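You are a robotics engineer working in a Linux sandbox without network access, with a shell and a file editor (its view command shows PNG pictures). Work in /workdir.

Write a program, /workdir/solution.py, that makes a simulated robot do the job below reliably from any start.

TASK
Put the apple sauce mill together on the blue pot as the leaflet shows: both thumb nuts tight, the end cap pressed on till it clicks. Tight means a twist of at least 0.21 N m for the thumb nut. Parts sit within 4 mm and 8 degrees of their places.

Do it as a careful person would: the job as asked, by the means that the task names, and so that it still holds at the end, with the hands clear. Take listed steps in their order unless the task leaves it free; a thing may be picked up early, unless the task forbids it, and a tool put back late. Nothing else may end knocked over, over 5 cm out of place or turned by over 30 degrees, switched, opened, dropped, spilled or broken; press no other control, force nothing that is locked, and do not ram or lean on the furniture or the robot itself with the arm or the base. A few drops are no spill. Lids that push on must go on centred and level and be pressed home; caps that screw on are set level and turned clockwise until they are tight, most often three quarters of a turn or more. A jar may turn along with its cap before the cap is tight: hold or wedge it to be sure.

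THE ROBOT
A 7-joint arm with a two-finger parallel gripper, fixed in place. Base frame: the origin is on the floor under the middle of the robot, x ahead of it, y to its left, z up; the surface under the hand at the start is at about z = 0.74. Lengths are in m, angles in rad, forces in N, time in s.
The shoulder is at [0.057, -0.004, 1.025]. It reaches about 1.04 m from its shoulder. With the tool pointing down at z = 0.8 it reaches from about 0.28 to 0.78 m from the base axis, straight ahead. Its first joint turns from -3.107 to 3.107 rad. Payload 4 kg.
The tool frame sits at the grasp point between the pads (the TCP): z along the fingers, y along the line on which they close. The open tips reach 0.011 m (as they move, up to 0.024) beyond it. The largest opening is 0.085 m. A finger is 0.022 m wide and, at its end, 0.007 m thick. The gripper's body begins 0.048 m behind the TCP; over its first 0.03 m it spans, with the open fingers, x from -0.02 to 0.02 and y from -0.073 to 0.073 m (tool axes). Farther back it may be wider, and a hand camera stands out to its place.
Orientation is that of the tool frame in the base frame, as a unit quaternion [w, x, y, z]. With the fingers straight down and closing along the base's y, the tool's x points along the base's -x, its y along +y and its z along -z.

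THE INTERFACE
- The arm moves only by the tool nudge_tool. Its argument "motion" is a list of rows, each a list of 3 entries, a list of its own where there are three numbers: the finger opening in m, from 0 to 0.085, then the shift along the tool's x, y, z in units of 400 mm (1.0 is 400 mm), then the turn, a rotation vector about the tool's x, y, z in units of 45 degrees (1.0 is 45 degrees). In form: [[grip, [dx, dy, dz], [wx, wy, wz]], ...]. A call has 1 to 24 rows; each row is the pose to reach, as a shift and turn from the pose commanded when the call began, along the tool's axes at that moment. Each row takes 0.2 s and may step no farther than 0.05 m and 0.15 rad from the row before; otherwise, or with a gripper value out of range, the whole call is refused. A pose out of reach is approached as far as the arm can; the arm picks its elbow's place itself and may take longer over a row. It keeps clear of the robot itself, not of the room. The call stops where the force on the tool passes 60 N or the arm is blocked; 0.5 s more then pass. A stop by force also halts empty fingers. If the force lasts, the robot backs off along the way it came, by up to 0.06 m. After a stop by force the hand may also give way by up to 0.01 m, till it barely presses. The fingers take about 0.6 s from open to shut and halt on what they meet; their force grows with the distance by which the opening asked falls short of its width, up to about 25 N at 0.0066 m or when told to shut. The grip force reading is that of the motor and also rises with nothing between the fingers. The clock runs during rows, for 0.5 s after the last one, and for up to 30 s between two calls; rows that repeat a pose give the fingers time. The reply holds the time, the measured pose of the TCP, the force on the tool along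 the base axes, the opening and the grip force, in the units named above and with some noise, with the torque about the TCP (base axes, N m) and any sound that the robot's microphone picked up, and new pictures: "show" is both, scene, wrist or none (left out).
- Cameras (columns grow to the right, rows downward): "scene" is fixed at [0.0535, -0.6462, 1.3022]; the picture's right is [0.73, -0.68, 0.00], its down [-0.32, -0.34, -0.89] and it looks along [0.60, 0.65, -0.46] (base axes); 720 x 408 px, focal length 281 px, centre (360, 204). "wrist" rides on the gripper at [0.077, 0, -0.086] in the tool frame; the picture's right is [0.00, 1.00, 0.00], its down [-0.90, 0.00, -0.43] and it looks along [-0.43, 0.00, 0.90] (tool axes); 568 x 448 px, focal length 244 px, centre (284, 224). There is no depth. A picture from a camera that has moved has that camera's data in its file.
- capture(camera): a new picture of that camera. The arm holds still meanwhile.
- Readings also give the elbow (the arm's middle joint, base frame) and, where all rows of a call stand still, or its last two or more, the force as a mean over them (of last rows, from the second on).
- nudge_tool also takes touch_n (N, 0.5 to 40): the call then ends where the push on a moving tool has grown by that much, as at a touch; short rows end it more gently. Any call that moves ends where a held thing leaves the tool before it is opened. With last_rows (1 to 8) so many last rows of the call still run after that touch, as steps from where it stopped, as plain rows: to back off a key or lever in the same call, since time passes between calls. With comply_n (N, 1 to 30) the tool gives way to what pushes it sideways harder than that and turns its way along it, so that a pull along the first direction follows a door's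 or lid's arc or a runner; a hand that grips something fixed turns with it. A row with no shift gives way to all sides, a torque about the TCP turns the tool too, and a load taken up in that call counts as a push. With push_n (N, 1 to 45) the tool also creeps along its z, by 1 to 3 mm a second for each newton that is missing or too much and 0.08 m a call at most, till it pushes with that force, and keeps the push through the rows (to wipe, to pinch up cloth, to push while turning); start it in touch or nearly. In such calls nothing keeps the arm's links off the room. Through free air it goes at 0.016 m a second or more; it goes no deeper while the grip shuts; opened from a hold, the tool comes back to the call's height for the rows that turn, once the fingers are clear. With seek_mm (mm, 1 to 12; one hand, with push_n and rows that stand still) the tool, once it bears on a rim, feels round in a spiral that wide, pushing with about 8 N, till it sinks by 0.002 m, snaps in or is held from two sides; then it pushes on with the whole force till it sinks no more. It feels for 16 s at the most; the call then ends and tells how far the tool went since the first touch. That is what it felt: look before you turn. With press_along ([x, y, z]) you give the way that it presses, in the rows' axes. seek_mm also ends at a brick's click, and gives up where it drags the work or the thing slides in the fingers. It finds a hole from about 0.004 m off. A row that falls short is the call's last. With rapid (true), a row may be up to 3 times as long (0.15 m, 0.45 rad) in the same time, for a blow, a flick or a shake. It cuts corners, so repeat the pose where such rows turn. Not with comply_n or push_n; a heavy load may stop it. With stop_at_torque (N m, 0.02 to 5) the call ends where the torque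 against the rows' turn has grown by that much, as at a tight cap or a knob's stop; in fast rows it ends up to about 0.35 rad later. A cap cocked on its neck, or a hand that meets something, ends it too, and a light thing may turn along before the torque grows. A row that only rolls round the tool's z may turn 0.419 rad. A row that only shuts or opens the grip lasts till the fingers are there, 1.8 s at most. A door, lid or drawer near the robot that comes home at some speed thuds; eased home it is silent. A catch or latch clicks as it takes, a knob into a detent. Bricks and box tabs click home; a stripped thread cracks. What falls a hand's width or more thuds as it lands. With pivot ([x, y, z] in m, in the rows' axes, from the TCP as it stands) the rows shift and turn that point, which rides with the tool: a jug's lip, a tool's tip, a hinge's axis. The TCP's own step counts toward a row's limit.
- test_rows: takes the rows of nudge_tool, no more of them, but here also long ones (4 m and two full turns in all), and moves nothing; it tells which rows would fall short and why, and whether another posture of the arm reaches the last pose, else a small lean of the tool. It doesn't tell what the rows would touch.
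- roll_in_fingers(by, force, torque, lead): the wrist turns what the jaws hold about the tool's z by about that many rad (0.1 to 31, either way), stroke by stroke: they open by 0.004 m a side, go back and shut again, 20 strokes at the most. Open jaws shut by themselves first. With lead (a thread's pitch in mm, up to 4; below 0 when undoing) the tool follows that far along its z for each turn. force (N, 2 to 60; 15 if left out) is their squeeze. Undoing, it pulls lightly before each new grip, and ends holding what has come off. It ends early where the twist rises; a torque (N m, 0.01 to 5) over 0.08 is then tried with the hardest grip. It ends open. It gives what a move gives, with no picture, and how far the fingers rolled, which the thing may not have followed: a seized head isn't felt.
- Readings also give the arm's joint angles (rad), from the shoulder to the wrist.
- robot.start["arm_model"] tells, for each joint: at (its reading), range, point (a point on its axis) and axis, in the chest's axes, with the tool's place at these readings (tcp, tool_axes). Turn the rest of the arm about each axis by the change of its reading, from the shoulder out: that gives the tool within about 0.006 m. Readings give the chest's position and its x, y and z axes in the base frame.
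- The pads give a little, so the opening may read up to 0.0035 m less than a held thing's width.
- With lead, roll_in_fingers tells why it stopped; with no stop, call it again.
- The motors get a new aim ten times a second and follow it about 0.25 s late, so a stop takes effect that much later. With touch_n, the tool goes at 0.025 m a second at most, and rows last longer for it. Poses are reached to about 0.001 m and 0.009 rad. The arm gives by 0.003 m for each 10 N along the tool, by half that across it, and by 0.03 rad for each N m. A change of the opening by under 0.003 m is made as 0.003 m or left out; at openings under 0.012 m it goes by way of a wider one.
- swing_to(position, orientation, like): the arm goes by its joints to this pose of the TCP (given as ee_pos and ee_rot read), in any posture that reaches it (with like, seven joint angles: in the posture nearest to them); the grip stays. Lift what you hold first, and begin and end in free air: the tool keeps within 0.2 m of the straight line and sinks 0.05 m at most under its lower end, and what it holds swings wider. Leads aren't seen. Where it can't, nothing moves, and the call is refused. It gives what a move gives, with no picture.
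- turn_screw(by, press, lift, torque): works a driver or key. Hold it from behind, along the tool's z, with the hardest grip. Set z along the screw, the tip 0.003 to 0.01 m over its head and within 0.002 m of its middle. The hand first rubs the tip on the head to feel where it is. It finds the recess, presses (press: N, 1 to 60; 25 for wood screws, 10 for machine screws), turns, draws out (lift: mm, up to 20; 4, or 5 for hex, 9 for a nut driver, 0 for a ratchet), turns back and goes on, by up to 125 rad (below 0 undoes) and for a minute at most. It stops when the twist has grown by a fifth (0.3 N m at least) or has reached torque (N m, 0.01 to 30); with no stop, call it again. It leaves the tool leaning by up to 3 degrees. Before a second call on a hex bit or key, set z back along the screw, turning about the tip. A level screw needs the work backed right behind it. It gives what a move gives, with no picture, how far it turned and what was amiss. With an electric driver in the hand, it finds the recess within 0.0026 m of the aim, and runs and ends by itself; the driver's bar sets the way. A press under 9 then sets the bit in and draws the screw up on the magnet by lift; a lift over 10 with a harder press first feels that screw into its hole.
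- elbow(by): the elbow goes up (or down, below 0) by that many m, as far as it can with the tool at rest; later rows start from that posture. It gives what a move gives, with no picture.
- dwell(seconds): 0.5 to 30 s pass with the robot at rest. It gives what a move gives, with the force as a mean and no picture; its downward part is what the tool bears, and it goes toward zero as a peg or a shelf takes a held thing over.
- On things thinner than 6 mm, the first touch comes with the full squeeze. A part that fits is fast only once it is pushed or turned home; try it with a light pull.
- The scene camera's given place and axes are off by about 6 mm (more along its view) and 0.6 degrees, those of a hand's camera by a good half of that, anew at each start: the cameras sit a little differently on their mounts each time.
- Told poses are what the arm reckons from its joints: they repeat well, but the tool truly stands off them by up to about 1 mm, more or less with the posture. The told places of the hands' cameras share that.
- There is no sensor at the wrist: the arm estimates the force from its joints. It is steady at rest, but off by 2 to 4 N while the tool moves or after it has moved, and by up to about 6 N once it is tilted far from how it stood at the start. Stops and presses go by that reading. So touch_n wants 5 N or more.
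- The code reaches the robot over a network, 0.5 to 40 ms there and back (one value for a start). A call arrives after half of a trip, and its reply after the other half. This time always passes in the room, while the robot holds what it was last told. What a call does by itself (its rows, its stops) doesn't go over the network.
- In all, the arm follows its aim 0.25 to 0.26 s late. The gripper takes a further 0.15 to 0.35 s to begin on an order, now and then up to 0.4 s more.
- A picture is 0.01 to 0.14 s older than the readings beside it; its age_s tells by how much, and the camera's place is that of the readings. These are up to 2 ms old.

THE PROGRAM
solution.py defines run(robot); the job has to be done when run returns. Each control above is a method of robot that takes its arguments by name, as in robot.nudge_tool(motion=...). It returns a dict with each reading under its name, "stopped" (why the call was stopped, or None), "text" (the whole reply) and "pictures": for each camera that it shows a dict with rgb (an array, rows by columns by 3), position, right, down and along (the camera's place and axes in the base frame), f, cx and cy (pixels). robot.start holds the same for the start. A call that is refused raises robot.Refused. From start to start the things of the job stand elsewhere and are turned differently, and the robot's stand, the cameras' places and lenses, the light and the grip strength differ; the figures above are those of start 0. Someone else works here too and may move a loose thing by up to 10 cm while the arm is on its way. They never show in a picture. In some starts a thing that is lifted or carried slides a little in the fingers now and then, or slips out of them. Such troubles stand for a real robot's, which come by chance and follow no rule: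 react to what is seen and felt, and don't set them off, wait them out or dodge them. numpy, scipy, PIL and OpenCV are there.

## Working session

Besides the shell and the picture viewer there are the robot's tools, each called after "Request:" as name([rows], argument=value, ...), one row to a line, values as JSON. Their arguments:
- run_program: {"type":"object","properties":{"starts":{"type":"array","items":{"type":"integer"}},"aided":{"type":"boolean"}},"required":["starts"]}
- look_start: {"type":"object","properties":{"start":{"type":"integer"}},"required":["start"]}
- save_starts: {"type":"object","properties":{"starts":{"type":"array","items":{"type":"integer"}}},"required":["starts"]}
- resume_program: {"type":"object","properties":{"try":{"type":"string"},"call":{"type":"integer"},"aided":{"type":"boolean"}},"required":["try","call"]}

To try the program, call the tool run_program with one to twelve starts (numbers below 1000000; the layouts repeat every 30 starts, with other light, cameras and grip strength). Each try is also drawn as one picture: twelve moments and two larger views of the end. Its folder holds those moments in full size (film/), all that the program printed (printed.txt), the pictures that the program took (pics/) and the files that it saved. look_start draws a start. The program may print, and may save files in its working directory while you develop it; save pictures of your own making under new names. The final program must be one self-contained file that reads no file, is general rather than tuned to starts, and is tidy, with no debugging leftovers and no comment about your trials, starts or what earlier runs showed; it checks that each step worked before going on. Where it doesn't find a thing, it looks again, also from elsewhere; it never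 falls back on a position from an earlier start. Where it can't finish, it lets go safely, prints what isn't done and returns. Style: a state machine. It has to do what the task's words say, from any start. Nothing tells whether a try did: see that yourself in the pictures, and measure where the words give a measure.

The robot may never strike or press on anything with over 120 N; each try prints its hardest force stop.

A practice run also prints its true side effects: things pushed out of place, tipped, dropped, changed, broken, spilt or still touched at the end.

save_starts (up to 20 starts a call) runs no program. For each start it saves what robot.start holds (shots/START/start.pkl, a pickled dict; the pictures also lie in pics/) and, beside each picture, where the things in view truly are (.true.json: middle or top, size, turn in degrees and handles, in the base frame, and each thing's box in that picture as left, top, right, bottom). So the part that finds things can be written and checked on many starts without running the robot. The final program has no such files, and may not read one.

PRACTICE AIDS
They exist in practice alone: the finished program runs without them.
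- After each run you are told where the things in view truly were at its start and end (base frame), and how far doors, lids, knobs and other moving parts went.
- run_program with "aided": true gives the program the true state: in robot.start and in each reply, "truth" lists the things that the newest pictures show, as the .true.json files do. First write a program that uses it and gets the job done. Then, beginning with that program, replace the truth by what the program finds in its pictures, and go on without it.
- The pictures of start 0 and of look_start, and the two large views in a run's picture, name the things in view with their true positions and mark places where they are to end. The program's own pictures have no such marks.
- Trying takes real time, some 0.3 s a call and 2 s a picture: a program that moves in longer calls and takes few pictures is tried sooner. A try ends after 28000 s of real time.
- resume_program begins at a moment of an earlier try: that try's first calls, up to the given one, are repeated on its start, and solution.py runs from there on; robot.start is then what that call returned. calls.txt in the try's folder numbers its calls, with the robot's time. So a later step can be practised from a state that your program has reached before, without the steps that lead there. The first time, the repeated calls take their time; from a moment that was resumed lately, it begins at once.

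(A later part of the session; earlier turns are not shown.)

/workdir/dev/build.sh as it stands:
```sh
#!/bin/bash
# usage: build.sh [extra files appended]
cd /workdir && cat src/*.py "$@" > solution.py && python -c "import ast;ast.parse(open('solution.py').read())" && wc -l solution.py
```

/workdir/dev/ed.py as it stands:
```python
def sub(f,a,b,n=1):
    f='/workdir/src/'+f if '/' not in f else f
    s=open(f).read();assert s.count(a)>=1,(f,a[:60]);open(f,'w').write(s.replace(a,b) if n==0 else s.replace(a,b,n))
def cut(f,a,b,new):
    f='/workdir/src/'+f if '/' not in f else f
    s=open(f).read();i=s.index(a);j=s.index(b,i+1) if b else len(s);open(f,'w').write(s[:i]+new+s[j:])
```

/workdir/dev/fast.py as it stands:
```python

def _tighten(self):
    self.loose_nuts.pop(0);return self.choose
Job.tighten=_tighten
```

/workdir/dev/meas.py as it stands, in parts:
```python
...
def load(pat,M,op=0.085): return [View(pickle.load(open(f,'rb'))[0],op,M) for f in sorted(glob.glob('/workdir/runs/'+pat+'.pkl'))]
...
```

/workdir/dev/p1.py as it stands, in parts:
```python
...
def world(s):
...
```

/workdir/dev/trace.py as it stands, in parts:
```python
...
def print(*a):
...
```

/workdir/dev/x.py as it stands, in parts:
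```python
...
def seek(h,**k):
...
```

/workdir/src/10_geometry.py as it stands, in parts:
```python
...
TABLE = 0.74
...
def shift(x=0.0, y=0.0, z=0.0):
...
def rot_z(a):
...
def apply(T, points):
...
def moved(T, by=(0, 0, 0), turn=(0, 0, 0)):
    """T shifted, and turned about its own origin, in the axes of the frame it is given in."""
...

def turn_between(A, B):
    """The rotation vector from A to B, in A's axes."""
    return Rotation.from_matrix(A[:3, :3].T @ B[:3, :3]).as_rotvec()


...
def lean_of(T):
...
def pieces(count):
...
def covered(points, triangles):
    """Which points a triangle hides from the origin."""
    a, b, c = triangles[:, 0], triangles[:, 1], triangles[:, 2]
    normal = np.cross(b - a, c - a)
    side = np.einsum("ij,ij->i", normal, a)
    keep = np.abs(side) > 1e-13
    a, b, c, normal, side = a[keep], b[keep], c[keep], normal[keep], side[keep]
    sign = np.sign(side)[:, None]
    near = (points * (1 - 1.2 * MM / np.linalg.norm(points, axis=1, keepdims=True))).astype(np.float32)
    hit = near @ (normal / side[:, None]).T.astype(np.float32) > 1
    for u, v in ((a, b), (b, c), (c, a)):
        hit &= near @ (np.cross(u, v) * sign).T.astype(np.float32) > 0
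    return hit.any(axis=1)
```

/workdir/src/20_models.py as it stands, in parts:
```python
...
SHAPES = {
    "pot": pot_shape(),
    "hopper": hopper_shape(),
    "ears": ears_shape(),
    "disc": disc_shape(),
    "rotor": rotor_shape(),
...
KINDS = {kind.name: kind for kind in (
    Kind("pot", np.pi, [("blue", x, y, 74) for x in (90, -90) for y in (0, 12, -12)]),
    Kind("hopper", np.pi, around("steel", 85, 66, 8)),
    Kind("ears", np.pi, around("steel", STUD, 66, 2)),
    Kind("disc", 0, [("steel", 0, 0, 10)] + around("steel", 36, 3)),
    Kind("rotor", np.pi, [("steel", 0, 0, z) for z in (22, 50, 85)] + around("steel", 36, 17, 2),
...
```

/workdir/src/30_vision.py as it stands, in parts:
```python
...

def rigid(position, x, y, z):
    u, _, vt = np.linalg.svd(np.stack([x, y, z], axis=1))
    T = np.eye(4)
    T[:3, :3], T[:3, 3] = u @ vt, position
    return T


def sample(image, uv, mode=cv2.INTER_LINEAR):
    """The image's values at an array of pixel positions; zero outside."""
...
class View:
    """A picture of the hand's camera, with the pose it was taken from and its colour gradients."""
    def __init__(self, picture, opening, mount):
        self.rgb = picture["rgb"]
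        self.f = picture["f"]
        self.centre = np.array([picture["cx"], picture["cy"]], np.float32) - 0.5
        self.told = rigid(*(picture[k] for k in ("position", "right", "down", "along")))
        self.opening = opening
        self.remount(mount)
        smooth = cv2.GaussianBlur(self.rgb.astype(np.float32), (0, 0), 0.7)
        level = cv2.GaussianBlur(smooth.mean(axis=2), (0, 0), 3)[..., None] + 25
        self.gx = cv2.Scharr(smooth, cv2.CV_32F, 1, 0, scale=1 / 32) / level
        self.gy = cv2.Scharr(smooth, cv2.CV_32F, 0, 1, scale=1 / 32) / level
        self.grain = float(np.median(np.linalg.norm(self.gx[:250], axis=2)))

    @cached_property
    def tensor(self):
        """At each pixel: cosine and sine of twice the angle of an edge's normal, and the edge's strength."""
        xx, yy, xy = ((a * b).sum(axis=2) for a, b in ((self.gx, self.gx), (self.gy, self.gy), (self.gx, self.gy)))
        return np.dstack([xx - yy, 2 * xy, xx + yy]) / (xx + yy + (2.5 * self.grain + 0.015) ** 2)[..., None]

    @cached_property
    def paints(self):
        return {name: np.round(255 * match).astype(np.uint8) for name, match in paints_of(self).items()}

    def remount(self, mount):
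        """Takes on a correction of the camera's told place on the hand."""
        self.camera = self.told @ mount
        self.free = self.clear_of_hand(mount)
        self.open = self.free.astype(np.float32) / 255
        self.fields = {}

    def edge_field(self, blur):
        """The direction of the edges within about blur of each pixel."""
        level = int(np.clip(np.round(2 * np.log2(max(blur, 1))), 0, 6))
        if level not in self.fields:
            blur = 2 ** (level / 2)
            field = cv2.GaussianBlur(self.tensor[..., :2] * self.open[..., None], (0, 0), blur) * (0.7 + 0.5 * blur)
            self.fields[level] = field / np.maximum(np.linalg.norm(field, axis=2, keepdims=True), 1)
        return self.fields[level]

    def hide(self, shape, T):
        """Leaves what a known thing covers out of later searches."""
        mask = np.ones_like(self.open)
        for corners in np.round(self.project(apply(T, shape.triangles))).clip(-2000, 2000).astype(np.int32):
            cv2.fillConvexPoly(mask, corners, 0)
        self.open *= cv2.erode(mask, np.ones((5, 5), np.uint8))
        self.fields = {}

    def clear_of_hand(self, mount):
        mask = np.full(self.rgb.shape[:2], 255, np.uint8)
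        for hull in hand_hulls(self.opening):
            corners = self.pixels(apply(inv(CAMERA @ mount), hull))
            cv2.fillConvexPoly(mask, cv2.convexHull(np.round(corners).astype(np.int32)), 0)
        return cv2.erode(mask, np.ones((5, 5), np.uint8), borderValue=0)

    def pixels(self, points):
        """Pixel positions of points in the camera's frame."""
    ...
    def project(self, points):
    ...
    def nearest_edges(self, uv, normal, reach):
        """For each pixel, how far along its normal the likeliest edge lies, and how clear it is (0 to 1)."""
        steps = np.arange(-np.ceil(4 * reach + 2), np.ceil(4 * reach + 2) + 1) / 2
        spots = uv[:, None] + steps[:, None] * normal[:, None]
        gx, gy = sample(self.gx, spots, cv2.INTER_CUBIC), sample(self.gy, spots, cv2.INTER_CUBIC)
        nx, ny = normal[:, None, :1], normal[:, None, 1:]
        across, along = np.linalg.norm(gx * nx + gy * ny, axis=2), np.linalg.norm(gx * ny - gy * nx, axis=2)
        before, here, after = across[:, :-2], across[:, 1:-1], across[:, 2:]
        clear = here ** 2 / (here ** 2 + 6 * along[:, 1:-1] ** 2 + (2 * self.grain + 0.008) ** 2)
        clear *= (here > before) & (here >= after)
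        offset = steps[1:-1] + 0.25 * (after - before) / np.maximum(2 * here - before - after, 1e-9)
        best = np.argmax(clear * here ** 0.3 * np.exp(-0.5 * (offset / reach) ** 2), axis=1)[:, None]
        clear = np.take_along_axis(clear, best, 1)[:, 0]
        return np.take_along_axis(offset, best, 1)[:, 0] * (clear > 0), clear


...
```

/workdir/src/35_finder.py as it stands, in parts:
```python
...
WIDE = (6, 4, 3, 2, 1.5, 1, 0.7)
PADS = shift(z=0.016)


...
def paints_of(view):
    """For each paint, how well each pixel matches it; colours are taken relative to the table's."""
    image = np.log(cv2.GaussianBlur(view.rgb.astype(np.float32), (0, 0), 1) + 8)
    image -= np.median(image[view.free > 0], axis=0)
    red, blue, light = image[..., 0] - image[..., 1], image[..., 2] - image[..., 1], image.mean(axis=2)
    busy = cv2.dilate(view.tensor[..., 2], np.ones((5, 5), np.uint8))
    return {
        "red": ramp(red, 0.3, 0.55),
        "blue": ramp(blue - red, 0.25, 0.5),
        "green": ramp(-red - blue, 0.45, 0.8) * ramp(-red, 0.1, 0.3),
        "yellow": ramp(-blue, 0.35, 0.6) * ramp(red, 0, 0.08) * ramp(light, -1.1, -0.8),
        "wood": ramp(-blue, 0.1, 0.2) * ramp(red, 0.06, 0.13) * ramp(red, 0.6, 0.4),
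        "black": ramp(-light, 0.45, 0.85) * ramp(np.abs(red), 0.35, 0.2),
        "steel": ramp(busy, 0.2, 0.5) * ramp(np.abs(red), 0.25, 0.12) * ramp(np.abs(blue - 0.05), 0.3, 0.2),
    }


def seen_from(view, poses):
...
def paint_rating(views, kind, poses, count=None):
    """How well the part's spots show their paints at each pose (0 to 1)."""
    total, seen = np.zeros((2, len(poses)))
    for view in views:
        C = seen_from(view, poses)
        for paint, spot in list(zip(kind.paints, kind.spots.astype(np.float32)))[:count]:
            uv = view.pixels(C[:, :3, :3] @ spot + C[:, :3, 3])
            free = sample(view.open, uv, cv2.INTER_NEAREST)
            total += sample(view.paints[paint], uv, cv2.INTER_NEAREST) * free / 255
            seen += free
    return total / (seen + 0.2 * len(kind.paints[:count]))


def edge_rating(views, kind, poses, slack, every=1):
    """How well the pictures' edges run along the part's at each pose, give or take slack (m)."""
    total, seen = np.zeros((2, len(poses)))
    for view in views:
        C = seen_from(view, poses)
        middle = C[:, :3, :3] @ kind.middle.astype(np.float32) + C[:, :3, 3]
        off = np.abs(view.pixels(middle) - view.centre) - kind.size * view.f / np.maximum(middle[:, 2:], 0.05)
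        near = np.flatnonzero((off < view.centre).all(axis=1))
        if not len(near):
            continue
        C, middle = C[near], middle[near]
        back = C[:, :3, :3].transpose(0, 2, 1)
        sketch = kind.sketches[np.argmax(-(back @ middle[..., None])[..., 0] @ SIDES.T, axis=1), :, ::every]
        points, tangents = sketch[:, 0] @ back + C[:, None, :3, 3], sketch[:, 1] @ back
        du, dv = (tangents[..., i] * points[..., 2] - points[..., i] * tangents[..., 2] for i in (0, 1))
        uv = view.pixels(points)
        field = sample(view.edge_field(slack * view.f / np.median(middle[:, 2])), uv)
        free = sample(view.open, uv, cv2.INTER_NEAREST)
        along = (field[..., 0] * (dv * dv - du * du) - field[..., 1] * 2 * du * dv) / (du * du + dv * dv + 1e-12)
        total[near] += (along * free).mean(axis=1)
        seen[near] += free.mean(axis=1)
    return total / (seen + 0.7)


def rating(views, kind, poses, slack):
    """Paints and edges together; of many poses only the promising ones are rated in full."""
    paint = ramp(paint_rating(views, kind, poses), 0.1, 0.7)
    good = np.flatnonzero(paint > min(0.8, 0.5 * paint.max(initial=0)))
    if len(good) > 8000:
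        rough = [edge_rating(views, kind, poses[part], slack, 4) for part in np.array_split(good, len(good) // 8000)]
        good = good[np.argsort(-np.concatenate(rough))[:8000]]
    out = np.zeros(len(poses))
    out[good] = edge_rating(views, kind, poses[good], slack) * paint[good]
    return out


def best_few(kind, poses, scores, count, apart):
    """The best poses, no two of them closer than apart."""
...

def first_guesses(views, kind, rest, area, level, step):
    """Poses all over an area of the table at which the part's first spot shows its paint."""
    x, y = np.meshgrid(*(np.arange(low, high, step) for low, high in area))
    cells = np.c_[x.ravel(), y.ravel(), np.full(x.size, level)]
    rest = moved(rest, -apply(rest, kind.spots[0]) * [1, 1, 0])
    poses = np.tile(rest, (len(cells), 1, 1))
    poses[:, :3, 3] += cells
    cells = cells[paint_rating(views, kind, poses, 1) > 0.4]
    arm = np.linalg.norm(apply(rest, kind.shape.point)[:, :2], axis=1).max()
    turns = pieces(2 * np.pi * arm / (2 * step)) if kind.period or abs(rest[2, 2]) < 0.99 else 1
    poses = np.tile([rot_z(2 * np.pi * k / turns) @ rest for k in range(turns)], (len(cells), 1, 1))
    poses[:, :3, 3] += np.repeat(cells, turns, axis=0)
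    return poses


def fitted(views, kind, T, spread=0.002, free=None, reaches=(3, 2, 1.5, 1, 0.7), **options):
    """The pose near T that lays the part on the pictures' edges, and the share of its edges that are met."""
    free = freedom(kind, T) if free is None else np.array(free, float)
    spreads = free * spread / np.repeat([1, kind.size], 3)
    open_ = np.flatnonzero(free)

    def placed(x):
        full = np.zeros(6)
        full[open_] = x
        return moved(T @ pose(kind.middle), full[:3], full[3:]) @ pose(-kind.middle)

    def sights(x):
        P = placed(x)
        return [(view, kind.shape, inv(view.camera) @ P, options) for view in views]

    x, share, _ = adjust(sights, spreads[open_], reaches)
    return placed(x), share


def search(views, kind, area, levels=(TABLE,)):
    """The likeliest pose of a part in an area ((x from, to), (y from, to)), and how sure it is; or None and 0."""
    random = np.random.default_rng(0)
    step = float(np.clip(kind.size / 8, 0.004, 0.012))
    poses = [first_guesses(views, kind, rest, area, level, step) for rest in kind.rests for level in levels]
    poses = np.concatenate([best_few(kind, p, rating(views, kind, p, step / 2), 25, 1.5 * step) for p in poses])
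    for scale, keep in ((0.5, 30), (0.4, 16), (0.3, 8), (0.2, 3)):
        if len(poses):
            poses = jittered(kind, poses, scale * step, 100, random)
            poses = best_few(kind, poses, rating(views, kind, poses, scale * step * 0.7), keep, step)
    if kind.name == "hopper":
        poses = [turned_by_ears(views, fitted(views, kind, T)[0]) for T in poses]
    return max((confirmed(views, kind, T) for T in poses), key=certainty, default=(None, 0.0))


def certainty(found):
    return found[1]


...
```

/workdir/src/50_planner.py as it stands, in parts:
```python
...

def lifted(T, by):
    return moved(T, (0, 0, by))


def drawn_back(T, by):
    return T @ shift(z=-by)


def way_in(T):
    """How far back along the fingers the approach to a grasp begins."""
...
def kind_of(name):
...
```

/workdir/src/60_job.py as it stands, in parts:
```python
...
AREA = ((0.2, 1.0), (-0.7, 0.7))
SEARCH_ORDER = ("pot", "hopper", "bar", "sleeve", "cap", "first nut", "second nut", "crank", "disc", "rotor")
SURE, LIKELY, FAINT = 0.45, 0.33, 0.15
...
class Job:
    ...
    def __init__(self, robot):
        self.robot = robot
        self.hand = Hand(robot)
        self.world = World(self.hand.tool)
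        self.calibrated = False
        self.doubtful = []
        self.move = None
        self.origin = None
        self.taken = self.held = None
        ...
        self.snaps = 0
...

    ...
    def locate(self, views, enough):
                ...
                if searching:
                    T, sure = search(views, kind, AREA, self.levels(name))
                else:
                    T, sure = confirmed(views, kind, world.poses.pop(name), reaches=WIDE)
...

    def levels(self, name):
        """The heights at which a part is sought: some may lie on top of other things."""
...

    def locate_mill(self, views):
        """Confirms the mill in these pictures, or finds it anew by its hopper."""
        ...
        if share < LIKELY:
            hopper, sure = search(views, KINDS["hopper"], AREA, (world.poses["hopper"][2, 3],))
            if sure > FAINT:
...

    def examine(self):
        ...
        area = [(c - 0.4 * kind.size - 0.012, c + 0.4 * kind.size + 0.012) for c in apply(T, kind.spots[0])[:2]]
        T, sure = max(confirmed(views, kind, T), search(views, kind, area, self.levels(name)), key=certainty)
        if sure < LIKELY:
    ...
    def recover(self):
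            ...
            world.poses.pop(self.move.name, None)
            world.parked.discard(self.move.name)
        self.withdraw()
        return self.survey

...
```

```bash
cd /workdir && cat > /tmp/e.py <<'EOF'
exec(open('/workdir/dev/ed.py').read())
f='30_vision.py'
cut(f,'        self.remount(mount)\n        smooth','    def clear_of_hand','''        self.remount(mount)
        smooth = cv2.GaussianBlur(self.rgb.astype(np.float32), (0, 0), 0.7)
        level = cv2.GaussianBlur(smooth.mean(axis=2), (0, 0), 3)[..., None] + 25
        gx, gy = (cv2.Scharr(smooth, cv2.CV_32F, dx, 1 - dx, scale=1 / 32) / level for dx in (1, 0))
        self.grain = float(np.median(np.linalg.norm(gx[:250], axis=2)))
        self.gradients = [np.round(g * FINE).astype(np.int16) for g in (gx, gy)]

    @cached_property
    def tensor(self):
        """At each pixel: cosine and sine of twice the angle of an edge's normal, and its strength; up to 127."""
        gx, gy = (g / np.float32(FINE) for g in self.gradients)
        xx, yy, xy = ((a * b).sum(axis=2) for a, b in ((gx, gx), (gy, gy), (gx, gy)))
        tensor = np.dstack([xx - yy, 2 * xy, xx + yy]) / (xx + yy + (2.5 * self.grain + 0.015) ** 2)[..., None]
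        return np.round(127 * tensor).astype(np.int8)

    @cached_property
    def paints(self):
        return {name: np.round(255 * match).astype(np.uint8) for name, match in paints_of(self).items()}

    def remount(self, mount):
        """Takes on a correction of the camera's told place on the hand."""
        self.camera = self.told @ mount
        self.free = self.clear_of_hand(mount)
        self.open = self.free.copy()
        self.fields = {}

    def edge_directions(self, uv, blur):
        """The first two numbers of the tensor, up to 1, for the edges within about blur of these pixels."""
        level = int(np.clip(np.round(2 * np.log2(max(blur, 1))), 0, 6))
        if level not in self.fields:
            blur = 2 ** (level / 2)
            field = (self.tensor[..., :2] * self.open[..., None]).astype(np.float32)
            field = cv2.GaussianBlur(field, (0, 0), blur) * (0.7 + 0.5 * blur)
            field /= np.maximum(np.hypot(field[..., :1], field[..., 1:]) / 127, 1)
            self.fields[level] = np.round(field + 127).astype(np.uint8)
        return sample(self.fields[level], uv) / np.float32(127) - 1

    def hide(self, shape, T):
        """Leaves what a known thing covers out of later searches."""
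        mask = np.ones_like(self.open)
        for corners in np.round(self.project(apply(T, shape.triangles))).clip(-2000, 2000).astype(np.int32):
            cv2.fillConvexPoly(mask, corners, 0)
        self.open *= cv2.erode(mask, np.ones((5, 5), np.uint8))
        self.fields = {}

''')
sub(f,'mask = np.full(self.rgb.shape[:2], 255, np.uint8)','mask = np.ones(self.rgb.shape[:2], np.uint8)')
sub(f,'gx, gy = sample(self.gx, spots, cv2.INTER_CUBIC), sample(self.gy, spots, cv2.INTER_CUBIC)','gx, gy = (sample(g, spots, cv2.INTER_CUBIC) / FINE for g in self.gradients)')
sub(f,'def rigid(','FINE = 8192\n\n\ndef rigid(')
f='35_finder.py'
sub(f,'busy = cv2.dilate(view.tensor[..., 2], np.ones((5, 5), np.uint8))','busy = cv2.dilate(view.tensor[..., 2] / np.float32(127), np.ones((5, 5), np.uint8))')
sub(f,'total += sample(view.paints[paint], uv, cv2.INTER_NEAREST) * free / 255','total += sample(view.paints[paint], uv, cv2.INTER_NEAREST) * free / 255')
sub(f,'''    total, seen = np.zeros((2, len(poses)))
    for view in views:
        C = seen_from(view, poses)
        middle =''','''    if len(poses) > 1500:
        return np.concatenate([edge_rating(views, kind, half, slack, every) for half in np.array_split(poses, 2)])
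    total, seen = np.zeros((2, len(poses)))
    for view in views:
        C = seen_from(view, poses)
        middle =''')
sub(f,'field = sample(view.edge_field(slack * view.f / np.median(middle[:, 2])), uv)','field = view.edge_directions(uv, slack * view.f / np.median(middle[:, 2]))')
sub(f,'''        rough = [edge_rating(views, kind, poses[part], slack, 4) for part in np.array_split(good, len(good) // 8000)]
        good = good[np.argsort(-np.concatenate(rough))[:8000]]''','''        good = good[np.argsort(-edge_rating(views, kind, poses[good], slack, 4))[:8000]]''')
cut(f,'def first_guesses','def fitted','''def first_guesses(views, kind, rest, area, step):
    """Poses all over an area at which the part, lying like rest, shows its paint at its first spot."""
    x, y = np.meshgrid(*(np.arange(low, high, step) for low, high in area))
    cells = np.c_[x.ravel(), y.ravel(), np.zeros(x.size)]
    rest = moved(rest, -apply(rest, kind.spots[0]) * [1, 1, 0])
    poses = np.tile(rest, (len(cells), 1, 1))
    poses[:, :3, 3] += cells
    cells = cells[paint_rating(views, kind, poses, 1) > 0.4]
    arm = np.linalg.norm(apply(rest, kind.shape.point)[:, :2], axis=1).max()
    turns = pieces(2 * np.pi * arm / (2 * step)) if kind.period or abs(rest[2, 2]) < 0.99 else 1
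    poses = np.tile([rot_z(2 * np.pi * k / turns) @ rest for k in range(turns)], (len(cells), 1, 1))
    poses[:, :3, 3] += np.repeat(cells, turns, axis=0)
    return best_few(kind, poses, rating(views, kind, poses, step / 2), 25, 1.5 * step)


''')
cut(f,'def search(','    for scale, keep','''def search(views, kind, area, rests=(STANDING,)):
    """The likeliest pose of a part in an area ((x from, to), (y from, to)), and how sure it is; or None and 0."""
    random = np.random.default_rng(0)
    step = float(np.clip(kind.size / 8, 0.004, 0.012))
    poses = np.concatenate([first_guesses(views, kind, rest, area, step) for rest in rests])
''')
sub(f,'def certainty(found):','''def search_any_way(views, kind, area):
    """Like search, for a part that may have fallen over or lie on top of something."""
    best = search(views, kind, area)
    margin = 0.0 if kind.name == "rotor" else 0.03
    for rest in kind.rests:
        other = search(views, kind, area, [lifted(rest, TABLE + height) for height in (0, 0.011)])
        if certainty(other) > certainty(best) + margin:
            best, margin = other, 0.0
    return best


def certainty(found):''')
sub(f,'PADS = shift(z=0.016)','PADS = shift(z=0.016)\nSTANDING = shift(z=TABLE)')
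f='50_planner.py'
sub(f,'''def lifted(T, by):
    return moved(T, (0, 0, by))


def drawn_back(T, by):
    return T @ shift(z=-by)


''','')
sub('10_geometry.py','def turn_between','''def lifted(T, by):
    return moved(T, (0, 0, by))


def drawn_back(T, by):
    return T @ shift(z=-by)


def turn_between''')
sub('10_geometry.py','''    """Which points a triangle hides from the origin."""
''','''    """Which points a triangle hides from the origin."""
    if len(points) > 500:
        return np.concatenate([covered(half, triangles) for half in np.array_split(points, 2)])
''')
f='60_job.py'
sub(f,'''                    T, sure = search(views, kind, AREA, self.levels(name))
''','''                    T, sure = self.seek(views, name)
''')
cut(f,'    def levels(','    def locate_mill','''    def seek(self, views, name):
        """Searches the table for a part: standing, unless it is not found so, falls over easily or was dropped."""
        kind = KINDS[kind_of(name)]
        found = (None, 0.0) if name == "rotor" or name in self.dropped else search(views, kind, AREA)
        return found if certainty(found) > SURE or name == "pot" else search_any_way(views, kind, AREA)

''')
sub(f,'search(views, KINDS["hopper"], AREA, (world.poses["hopper"][2, 3],))','search(views, KINDS["hopper"], AREA, [shift(z=world.poses["hopper"][2, 3])])')
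sub(f,'search(views, kind, area, self.levels(name))','search_any_way(views, kind, area)')
sub(f,'        self.doubtful = []\n','        self.doubtful = []\n        self.dropped = set()\n')
sub(f,'''            world.parked.discard(self.move.name)
''','''            world.parked.discard(self.move.name)
            self.dropped.add(self.move.name)
''')
EOF
python /tmp/e.py; sed -i 's/T,s=search(vs,k,AREA,(TABLE,TABLE+.011) if n==.rotor. else (TABLE,))/T,s=(search_any_way if n=="rotor" or len(sys.argv)>2 else search)(vs,k,AREA)/' dev/m1.py; export OMP_NUM_THREADS=1; python dev/m1.py 021_start2; python dev/m1.py 021_start2 any; cat dev/f2.py dev/data.py
```

```text
base 94/94 MB
views 143/152 MB
pot 0.75 lean 0 1.6s 186/209 MB
hopper 0.59 lean 0 4.3s 203/233 MB
bar 0.88 lean 0 0.9s 207/233 MB
sleeve 0.66 lean 0 0.4s 210/233 MB
cap 0.75 lean 0 0.5s 210/233 MB
first nut 0.74 lean 0 0.7s 210/233 MB
second nut 0.70 lean 0 0.6s 210/233 MB
crank 0.52 lean 0 1.1s 210/233 MB
disc 0.74 lean 0 0.9s 210/233 MB
rotor 0.54 lean 33 11.8s 199/269 MB
clutter 2629 0.08320474624633789 213/269 MB
base 94/95 MB
views 144/152 MB
pot 0.75 lean 0 2.3s 186/214 MB
hopper 0.59 lean 0 9.1s 233/255 MB
bar 0.88 lean 0 1.6s 233/255 MB
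sleeve 0.66 lean 0 1.3s 233/255 MB
cap 0.75 lean 0 1.9s 233/255 MB
first nut 0.74 lean 0 5.8s 233/255 MB
second nut 0.70 lean 0 5.6s 233/255 MB
crank 0.52 lean 0 6.9s 233/255 MB
disc 0.74 lean 0 1.7s 233/255 MB
rotor 0.54 lean 33 12.1s 247/273 MB
clutter 2629 0.08416938781738281 247/273 MB
exec(open('/workdir/dev/data.py').read())
Ms=pickle.load(open('dev/Mall.pkl','rb'))
AREA=((.2,1.0),(-.7,.7))
def err(n,T,tr):
    c=apply(T,KINDS[n].middle)
    return min(np.linalg.norm((c-t['centre'])[:2]) for t in tr if NAMES.get(t['name'])==n)*1e3
for s in eval(sys.argv[1]):
    R=raw(s);tr=truth_of(R);vs=[View(d['pc'],.085,Ms[s]) for d in R[:12]]
    W={};o=[]
    for n in ('pot','hopper','bar','sleeve','cap','nut','nut2','crank','rotor','disc'):
        k=n.rstrip('2');F=search(vs,KINDS[k],AREA,3)
        W[n]=F[0][2];e=err(k,W[n],tr)
        if e>1.5 or F[0][1]<.45 or k=='rotor':o.append('%s %.2f/%.2f e%.1f lean %.0f z%.1f'%(n,*F[0][:2],e,np.degrees(lean_of(W[n])),(apply(W[n],SHAPES[k].point)[:,2].min()-TABLE)*1e3))
        for v in vs: v.hide(SHAPES[k],W[n])
    W['clutter']=clutter_in(vs[:9],AREA)
    pickle.dump(W,open(f'/workdir/dev/W{s}.pk','wb'))
    print(s,'; '.join(o),len(W['clutter']),flush=True)
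exec(open('/workdir/dev/env.py').read())
import os,time
NAMES={'mill pot':'pot','mill hopper':'hopper','sieve disc':'disc','mill rotor':'rotor','spacer sleeve':'sleeve','bridge bar':'bar','mill crank':'crank','thumb nut':'nut','end cap':'cap'}
def raw(s): return [pickle.load(open(f,'rb')) for f in sorted(glob.glob(f'/workdir/runs/01[789]_start{s}/*.pkl'))]
def truth_of(R):
    T={}
    for d in R:
        for t in d['truth']: T[(t['name'],tuple(np.round(t['centre'],2)))]=t
    return list(T.values())
def tpose(t):
    T=pose(t['centre'][:2]+[t['foot_top_z'][0]],(0,0,np.radians(t['yaw'])))
    return T@shift(-.032) if t['name']=='mill crank' else T
def bright(rgb): return np.clip(255*(rgb[:,:,::-1]/255.*1.2)**.8,0,255).astype('u1').copy()
```

```bash
cd /workdir && cat > /tmp/e.py <<'EOF'
exec(open('/workdir/dev/ed.py').read())
f='35_finder.py'
sub(f,'''    """How well the part's spots show their paints at each pose (0 to 1)."""
''','''    """How well the part's spots show their paints at each pose (0 to 1)."""
    if len(poses) > 20000:
        return np.concatenate([paint_rating(views, kind, half, count) for half in np.array_split(poses, 2)])
''')
EOF
python /tmp/e.py; cat dev/env.py | head -20; cat > dev/f3.py <<'EOF'
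import glob,pickle,time,sys
exec(''.join(open(f).read() for f in sorted(glob.glob('/workdir/src/*.py'))))
NAMES={'mill pot':'pot','mill hopper':'hopper','sieve disc':'disc','mill rotor':'rotor','spacer sleeve':'sleeve','bridge bar':'bar','mill crank':'crank','thumb nut':'nut','end cap':'cap'}
def raw(s): return [pickle.load(open(f,'rb')) for f in sorted(glob.glob(f'/workdir/runs/01[789]_start{s}/*.pkl'))]
def truth_of(R):
    T={}
    for d in R:
        for t in d['truth']: T[(t['name'],tuple(np.round(t['centre'],2)))]=t
    return list(T.values())
Ms=pickle.load(open('dev/Mall.pkl','rb'))
def err(n,T,tr):
    c=apply(T,KINDS[n].middle)
    return min(np.linalg.norm((c-t['centre'])[:2]) for t in tr if NAMES.get(t['name'])==n)*1e3
for s in eval(sys.argv[1]):
    R=raw(s);tr=truth_of(R);vs=[View(d['pc'],.085,Ms[s]) for d in R[:12]];o=[]
    W=pickle.load(open(f'dev/W{s}.pk','rb'))
    for n in SEARCH_ORDER:
        k=kind_of(n);T,sure=(search_any_way if k=='rotor' or (len(sys.argv)>2 and k!='pot') else search)(vs,KINDS[k],AREA)
        e=err(k,T,tr)
        if e>3.5 or sure<.47 or k=='rotor' or lean_of(T)>.05 or abs(T[2,3]-TABLE)>.0005:o.append('%s %.2f e%.1f lean %.0f z%.1f'%(n,sure,e,np.degrees(lean_of(T)),(apply(T,SHAPES[k].point)[:,2].min()-TABLE)*1e3)+(' (was %.0f)'%np.degrees(lean_of(W['rotor'])) if k=='rotor' else ''))
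        for v in vs: v.hide(SHAPES[k],T)
    print(s,'; '.join(o),flush=True)
EOF
export OMP_NUM_THREADS=1; python dev/m1.py 021_start2 | tail -2; (python dev/f3.py 'range(0,15)' > /tmp/a.txt &  python dev/f3.py 'range(15,30)' > /tmp/b.txt; wait); cat /tmp/a.txt /tmp/b.txt
```

```text
import sys,glob,pickle,json
sys.path.insert(0,'/workdir/dev')
from tools import *
for _f in sorted(glob.glob('/workdir/src/*.py')): exec(compile(open(_f).read(),_f,'exec'))
np.set_printoptions(precision=3,suppress=True,linewidth=170)
def overlay(view,items,c=None,half=None,N=420,gain=1.3,box=None):
    """items: (shape, world pose[, options]); zoomed crop around world point c"""
    if box is None:
        u=view.project(np.array(c,float));h=half*view.f/apply(inv(view.camera),c)[2]*1.1
    else: u,h=np.array(box[:2]),box[2]
    k=N/(2*h);A=np.array([[k,0,N/2-k*u[0]],[0,k,N/2-k*u[1]]])
    im=cv2.warpAffine(view.rgb[:,:,::-1].copy(),A,(N,N),flags=cv2.INTER_CUBIC)
    im=np.clip(255*(im/255.*gain)**.8,0,255).astype('u1')
    for it in items:
        i,uv,n,w=view.edges(it[0],inv(view.camera)@it[1],**(it[2] if len(it)>2 else {}))
        for p in uv@A[:,:2].T+A[:,2]: cv2.circle(im,(int(p[0]*16),int(p[1]*16)),14,(255,255,0),-1,cv2.LINE_AA,4)
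    return im
rotor 0.54 lean 33 12.2s 225/243 MB
clutter 2629 0.08185410499572754 225/243 MB
0 rotor 0.59 e1.1 lean 0 z0.8 (was 0)
1 rotor 0.54 e1.4 lean 0 z0.2 (was 0)
2 rotor 0.54 e1.8 lean 33 z0.3 (was 33)
3 rotor 0.58 e1.7 lean 32 z-0.0 (was 32)
4 rotor 0.31 e579.7 lean 93 z-2.2 (was 38)
5 rotor 0.51 e0.3 lean 0 z4.1 (was 1)
6 rotor 0.51 e2.0 lean 0 z-0.1 (was 0)
7 rotor 0.56 e0.2 lean 0 z0.1 (was 0)
8 rotor 0.54 e1.0 lean 0 z-0.0 (was 0)
9 rotor 0.43 e1.5 lean 104 z-0.2 (was 104)
10 rotor 0.56 e1.3 lean 0 z0.4 (was 0)
11 rotor 0.55 e1.6 lean 0 z1.2 (was 0)
12 rotor 0.57 e1.8 lean 0 z1.1 (was 0)
13 crank 0.42 e1.5 lean 0 z0.0; rotor 0.47 e0.6 lean 0 z0.2 (was 0)
14 rotor 0.47 e1.0 lean 33 z0.2 (was 33)
15 rotor 0.58 e1.5 lean 0 z0.2 (was 0)
16 rotor 0.56 e1.2 lean 0 z0.8 (was 0)
17 rotor 0.56 e1.5 lean 0 z0.4 (was 0)
18 rotor 0.54 e1.6 lean 0 z0.7 (was 0)
19 rotor 0.52 e0.7 lean 0 z0.4 (was 1)
20 rotor 0.51 e0.5 lean 0 z0.7 (was 0)
21 rotor 0.54 e1.6 lean 0 z0.3 (was 1)
22 rotor 0.57 e0.4 lean 32 z-0.5 (was 32)
23 rotor 0.59 e1.5 lean 0 z0.7 (was 0)
24 rotor 0.58 e1.3 lean 1 z1.1 (was 1)
25 rotor 0.52 e1.0 lean 0 z15.2 (was 100)
26 rotor 0.59 e1.0 lean 0 z0.8 (was 0)
27 rotor 0.59 e1.6 lean 0 z0.5 (was 0)
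28 rotor 0.58 e0.9 lean 0 z0.2 (was 0)
29 rotor 0.59 e1.0 lean 0 z0.4 (was 0)
```

```bash
cd /workdir && sed -i 's/"crank", "disc", "rotor")/"crank", "rotor", "disc")/' src/60_job.py; export OMP_NUM_THREADS=1; (python dev/f3.py '[4,5,27,9,25,13,14,2]' > /tmp/a.txt &  python dev/f3.py '[4,5,13,0,1,3]' any > /tmp/b.txt; wait); cat /tmp/a.txt /tmp/b.txt
```

```text
4 rotor 0.55 e2.0 lean 38 z3.3 (was 38)
5 rotor 0.53 e0.2 lean 1 z4.1 (was 1)
27 rotor 0.59 e1.6 lean 0 z0.5 (was 0)
9 rotor 0.43 e1.7 lean 104 z0.0 (was 104)
25 rotor 0.52 e1.0 lean 0 z15.2 (was 100)
13 crank 0.42 e1.5 lean 0 z0.0; rotor 0.47 e0.6 lean 0 z0.2 (was 0)
14 rotor 0.47 e1.0 lean 33 z0.2 (was 33)
2 rotor 0.55 e1.8 lean 33 z0.3 (was 33)
4 crank 0.60 e1.7 lean 1 z0.7; rotor 0.55 e2.0 lean 38 z3.3 (was 38)
5 rotor 0.53 e0.2 lean 1 z4.1 (was 1)
13 crank 0.42 e1.5 lean 0 z0.0; rotor 0.47 e0.6 lean 0 z0.2 (was 0)
0 rotor 0.59 e1.1 lean 0 z0.8 (was 0)
1 rotor 0.54 e1.4 lean 0 z0.2 (was 0)
3 rotor 0.58 e1.7 lean 32 z-0.0 (was 32)
```

```bash
cd /workdir && cat > /tmp/e.py <<'EOF'
exec(open('/workdir/dev/ed.py').read())
sub('60_job.py','''                for view in views:
                    view.hide(kind.shape, T)
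        if world.poses and''','''                for view in views if name != "disc" else ():
                    view.hide(kind.shape, T)
        if world.poses and''')
EOF
python /tmp/e.py; dev/build.sh dev/trace.py dev/fast.py; python -c "import ast;ast.parse(open('solution.py').read())"
```

```text
1937 solution.py
```

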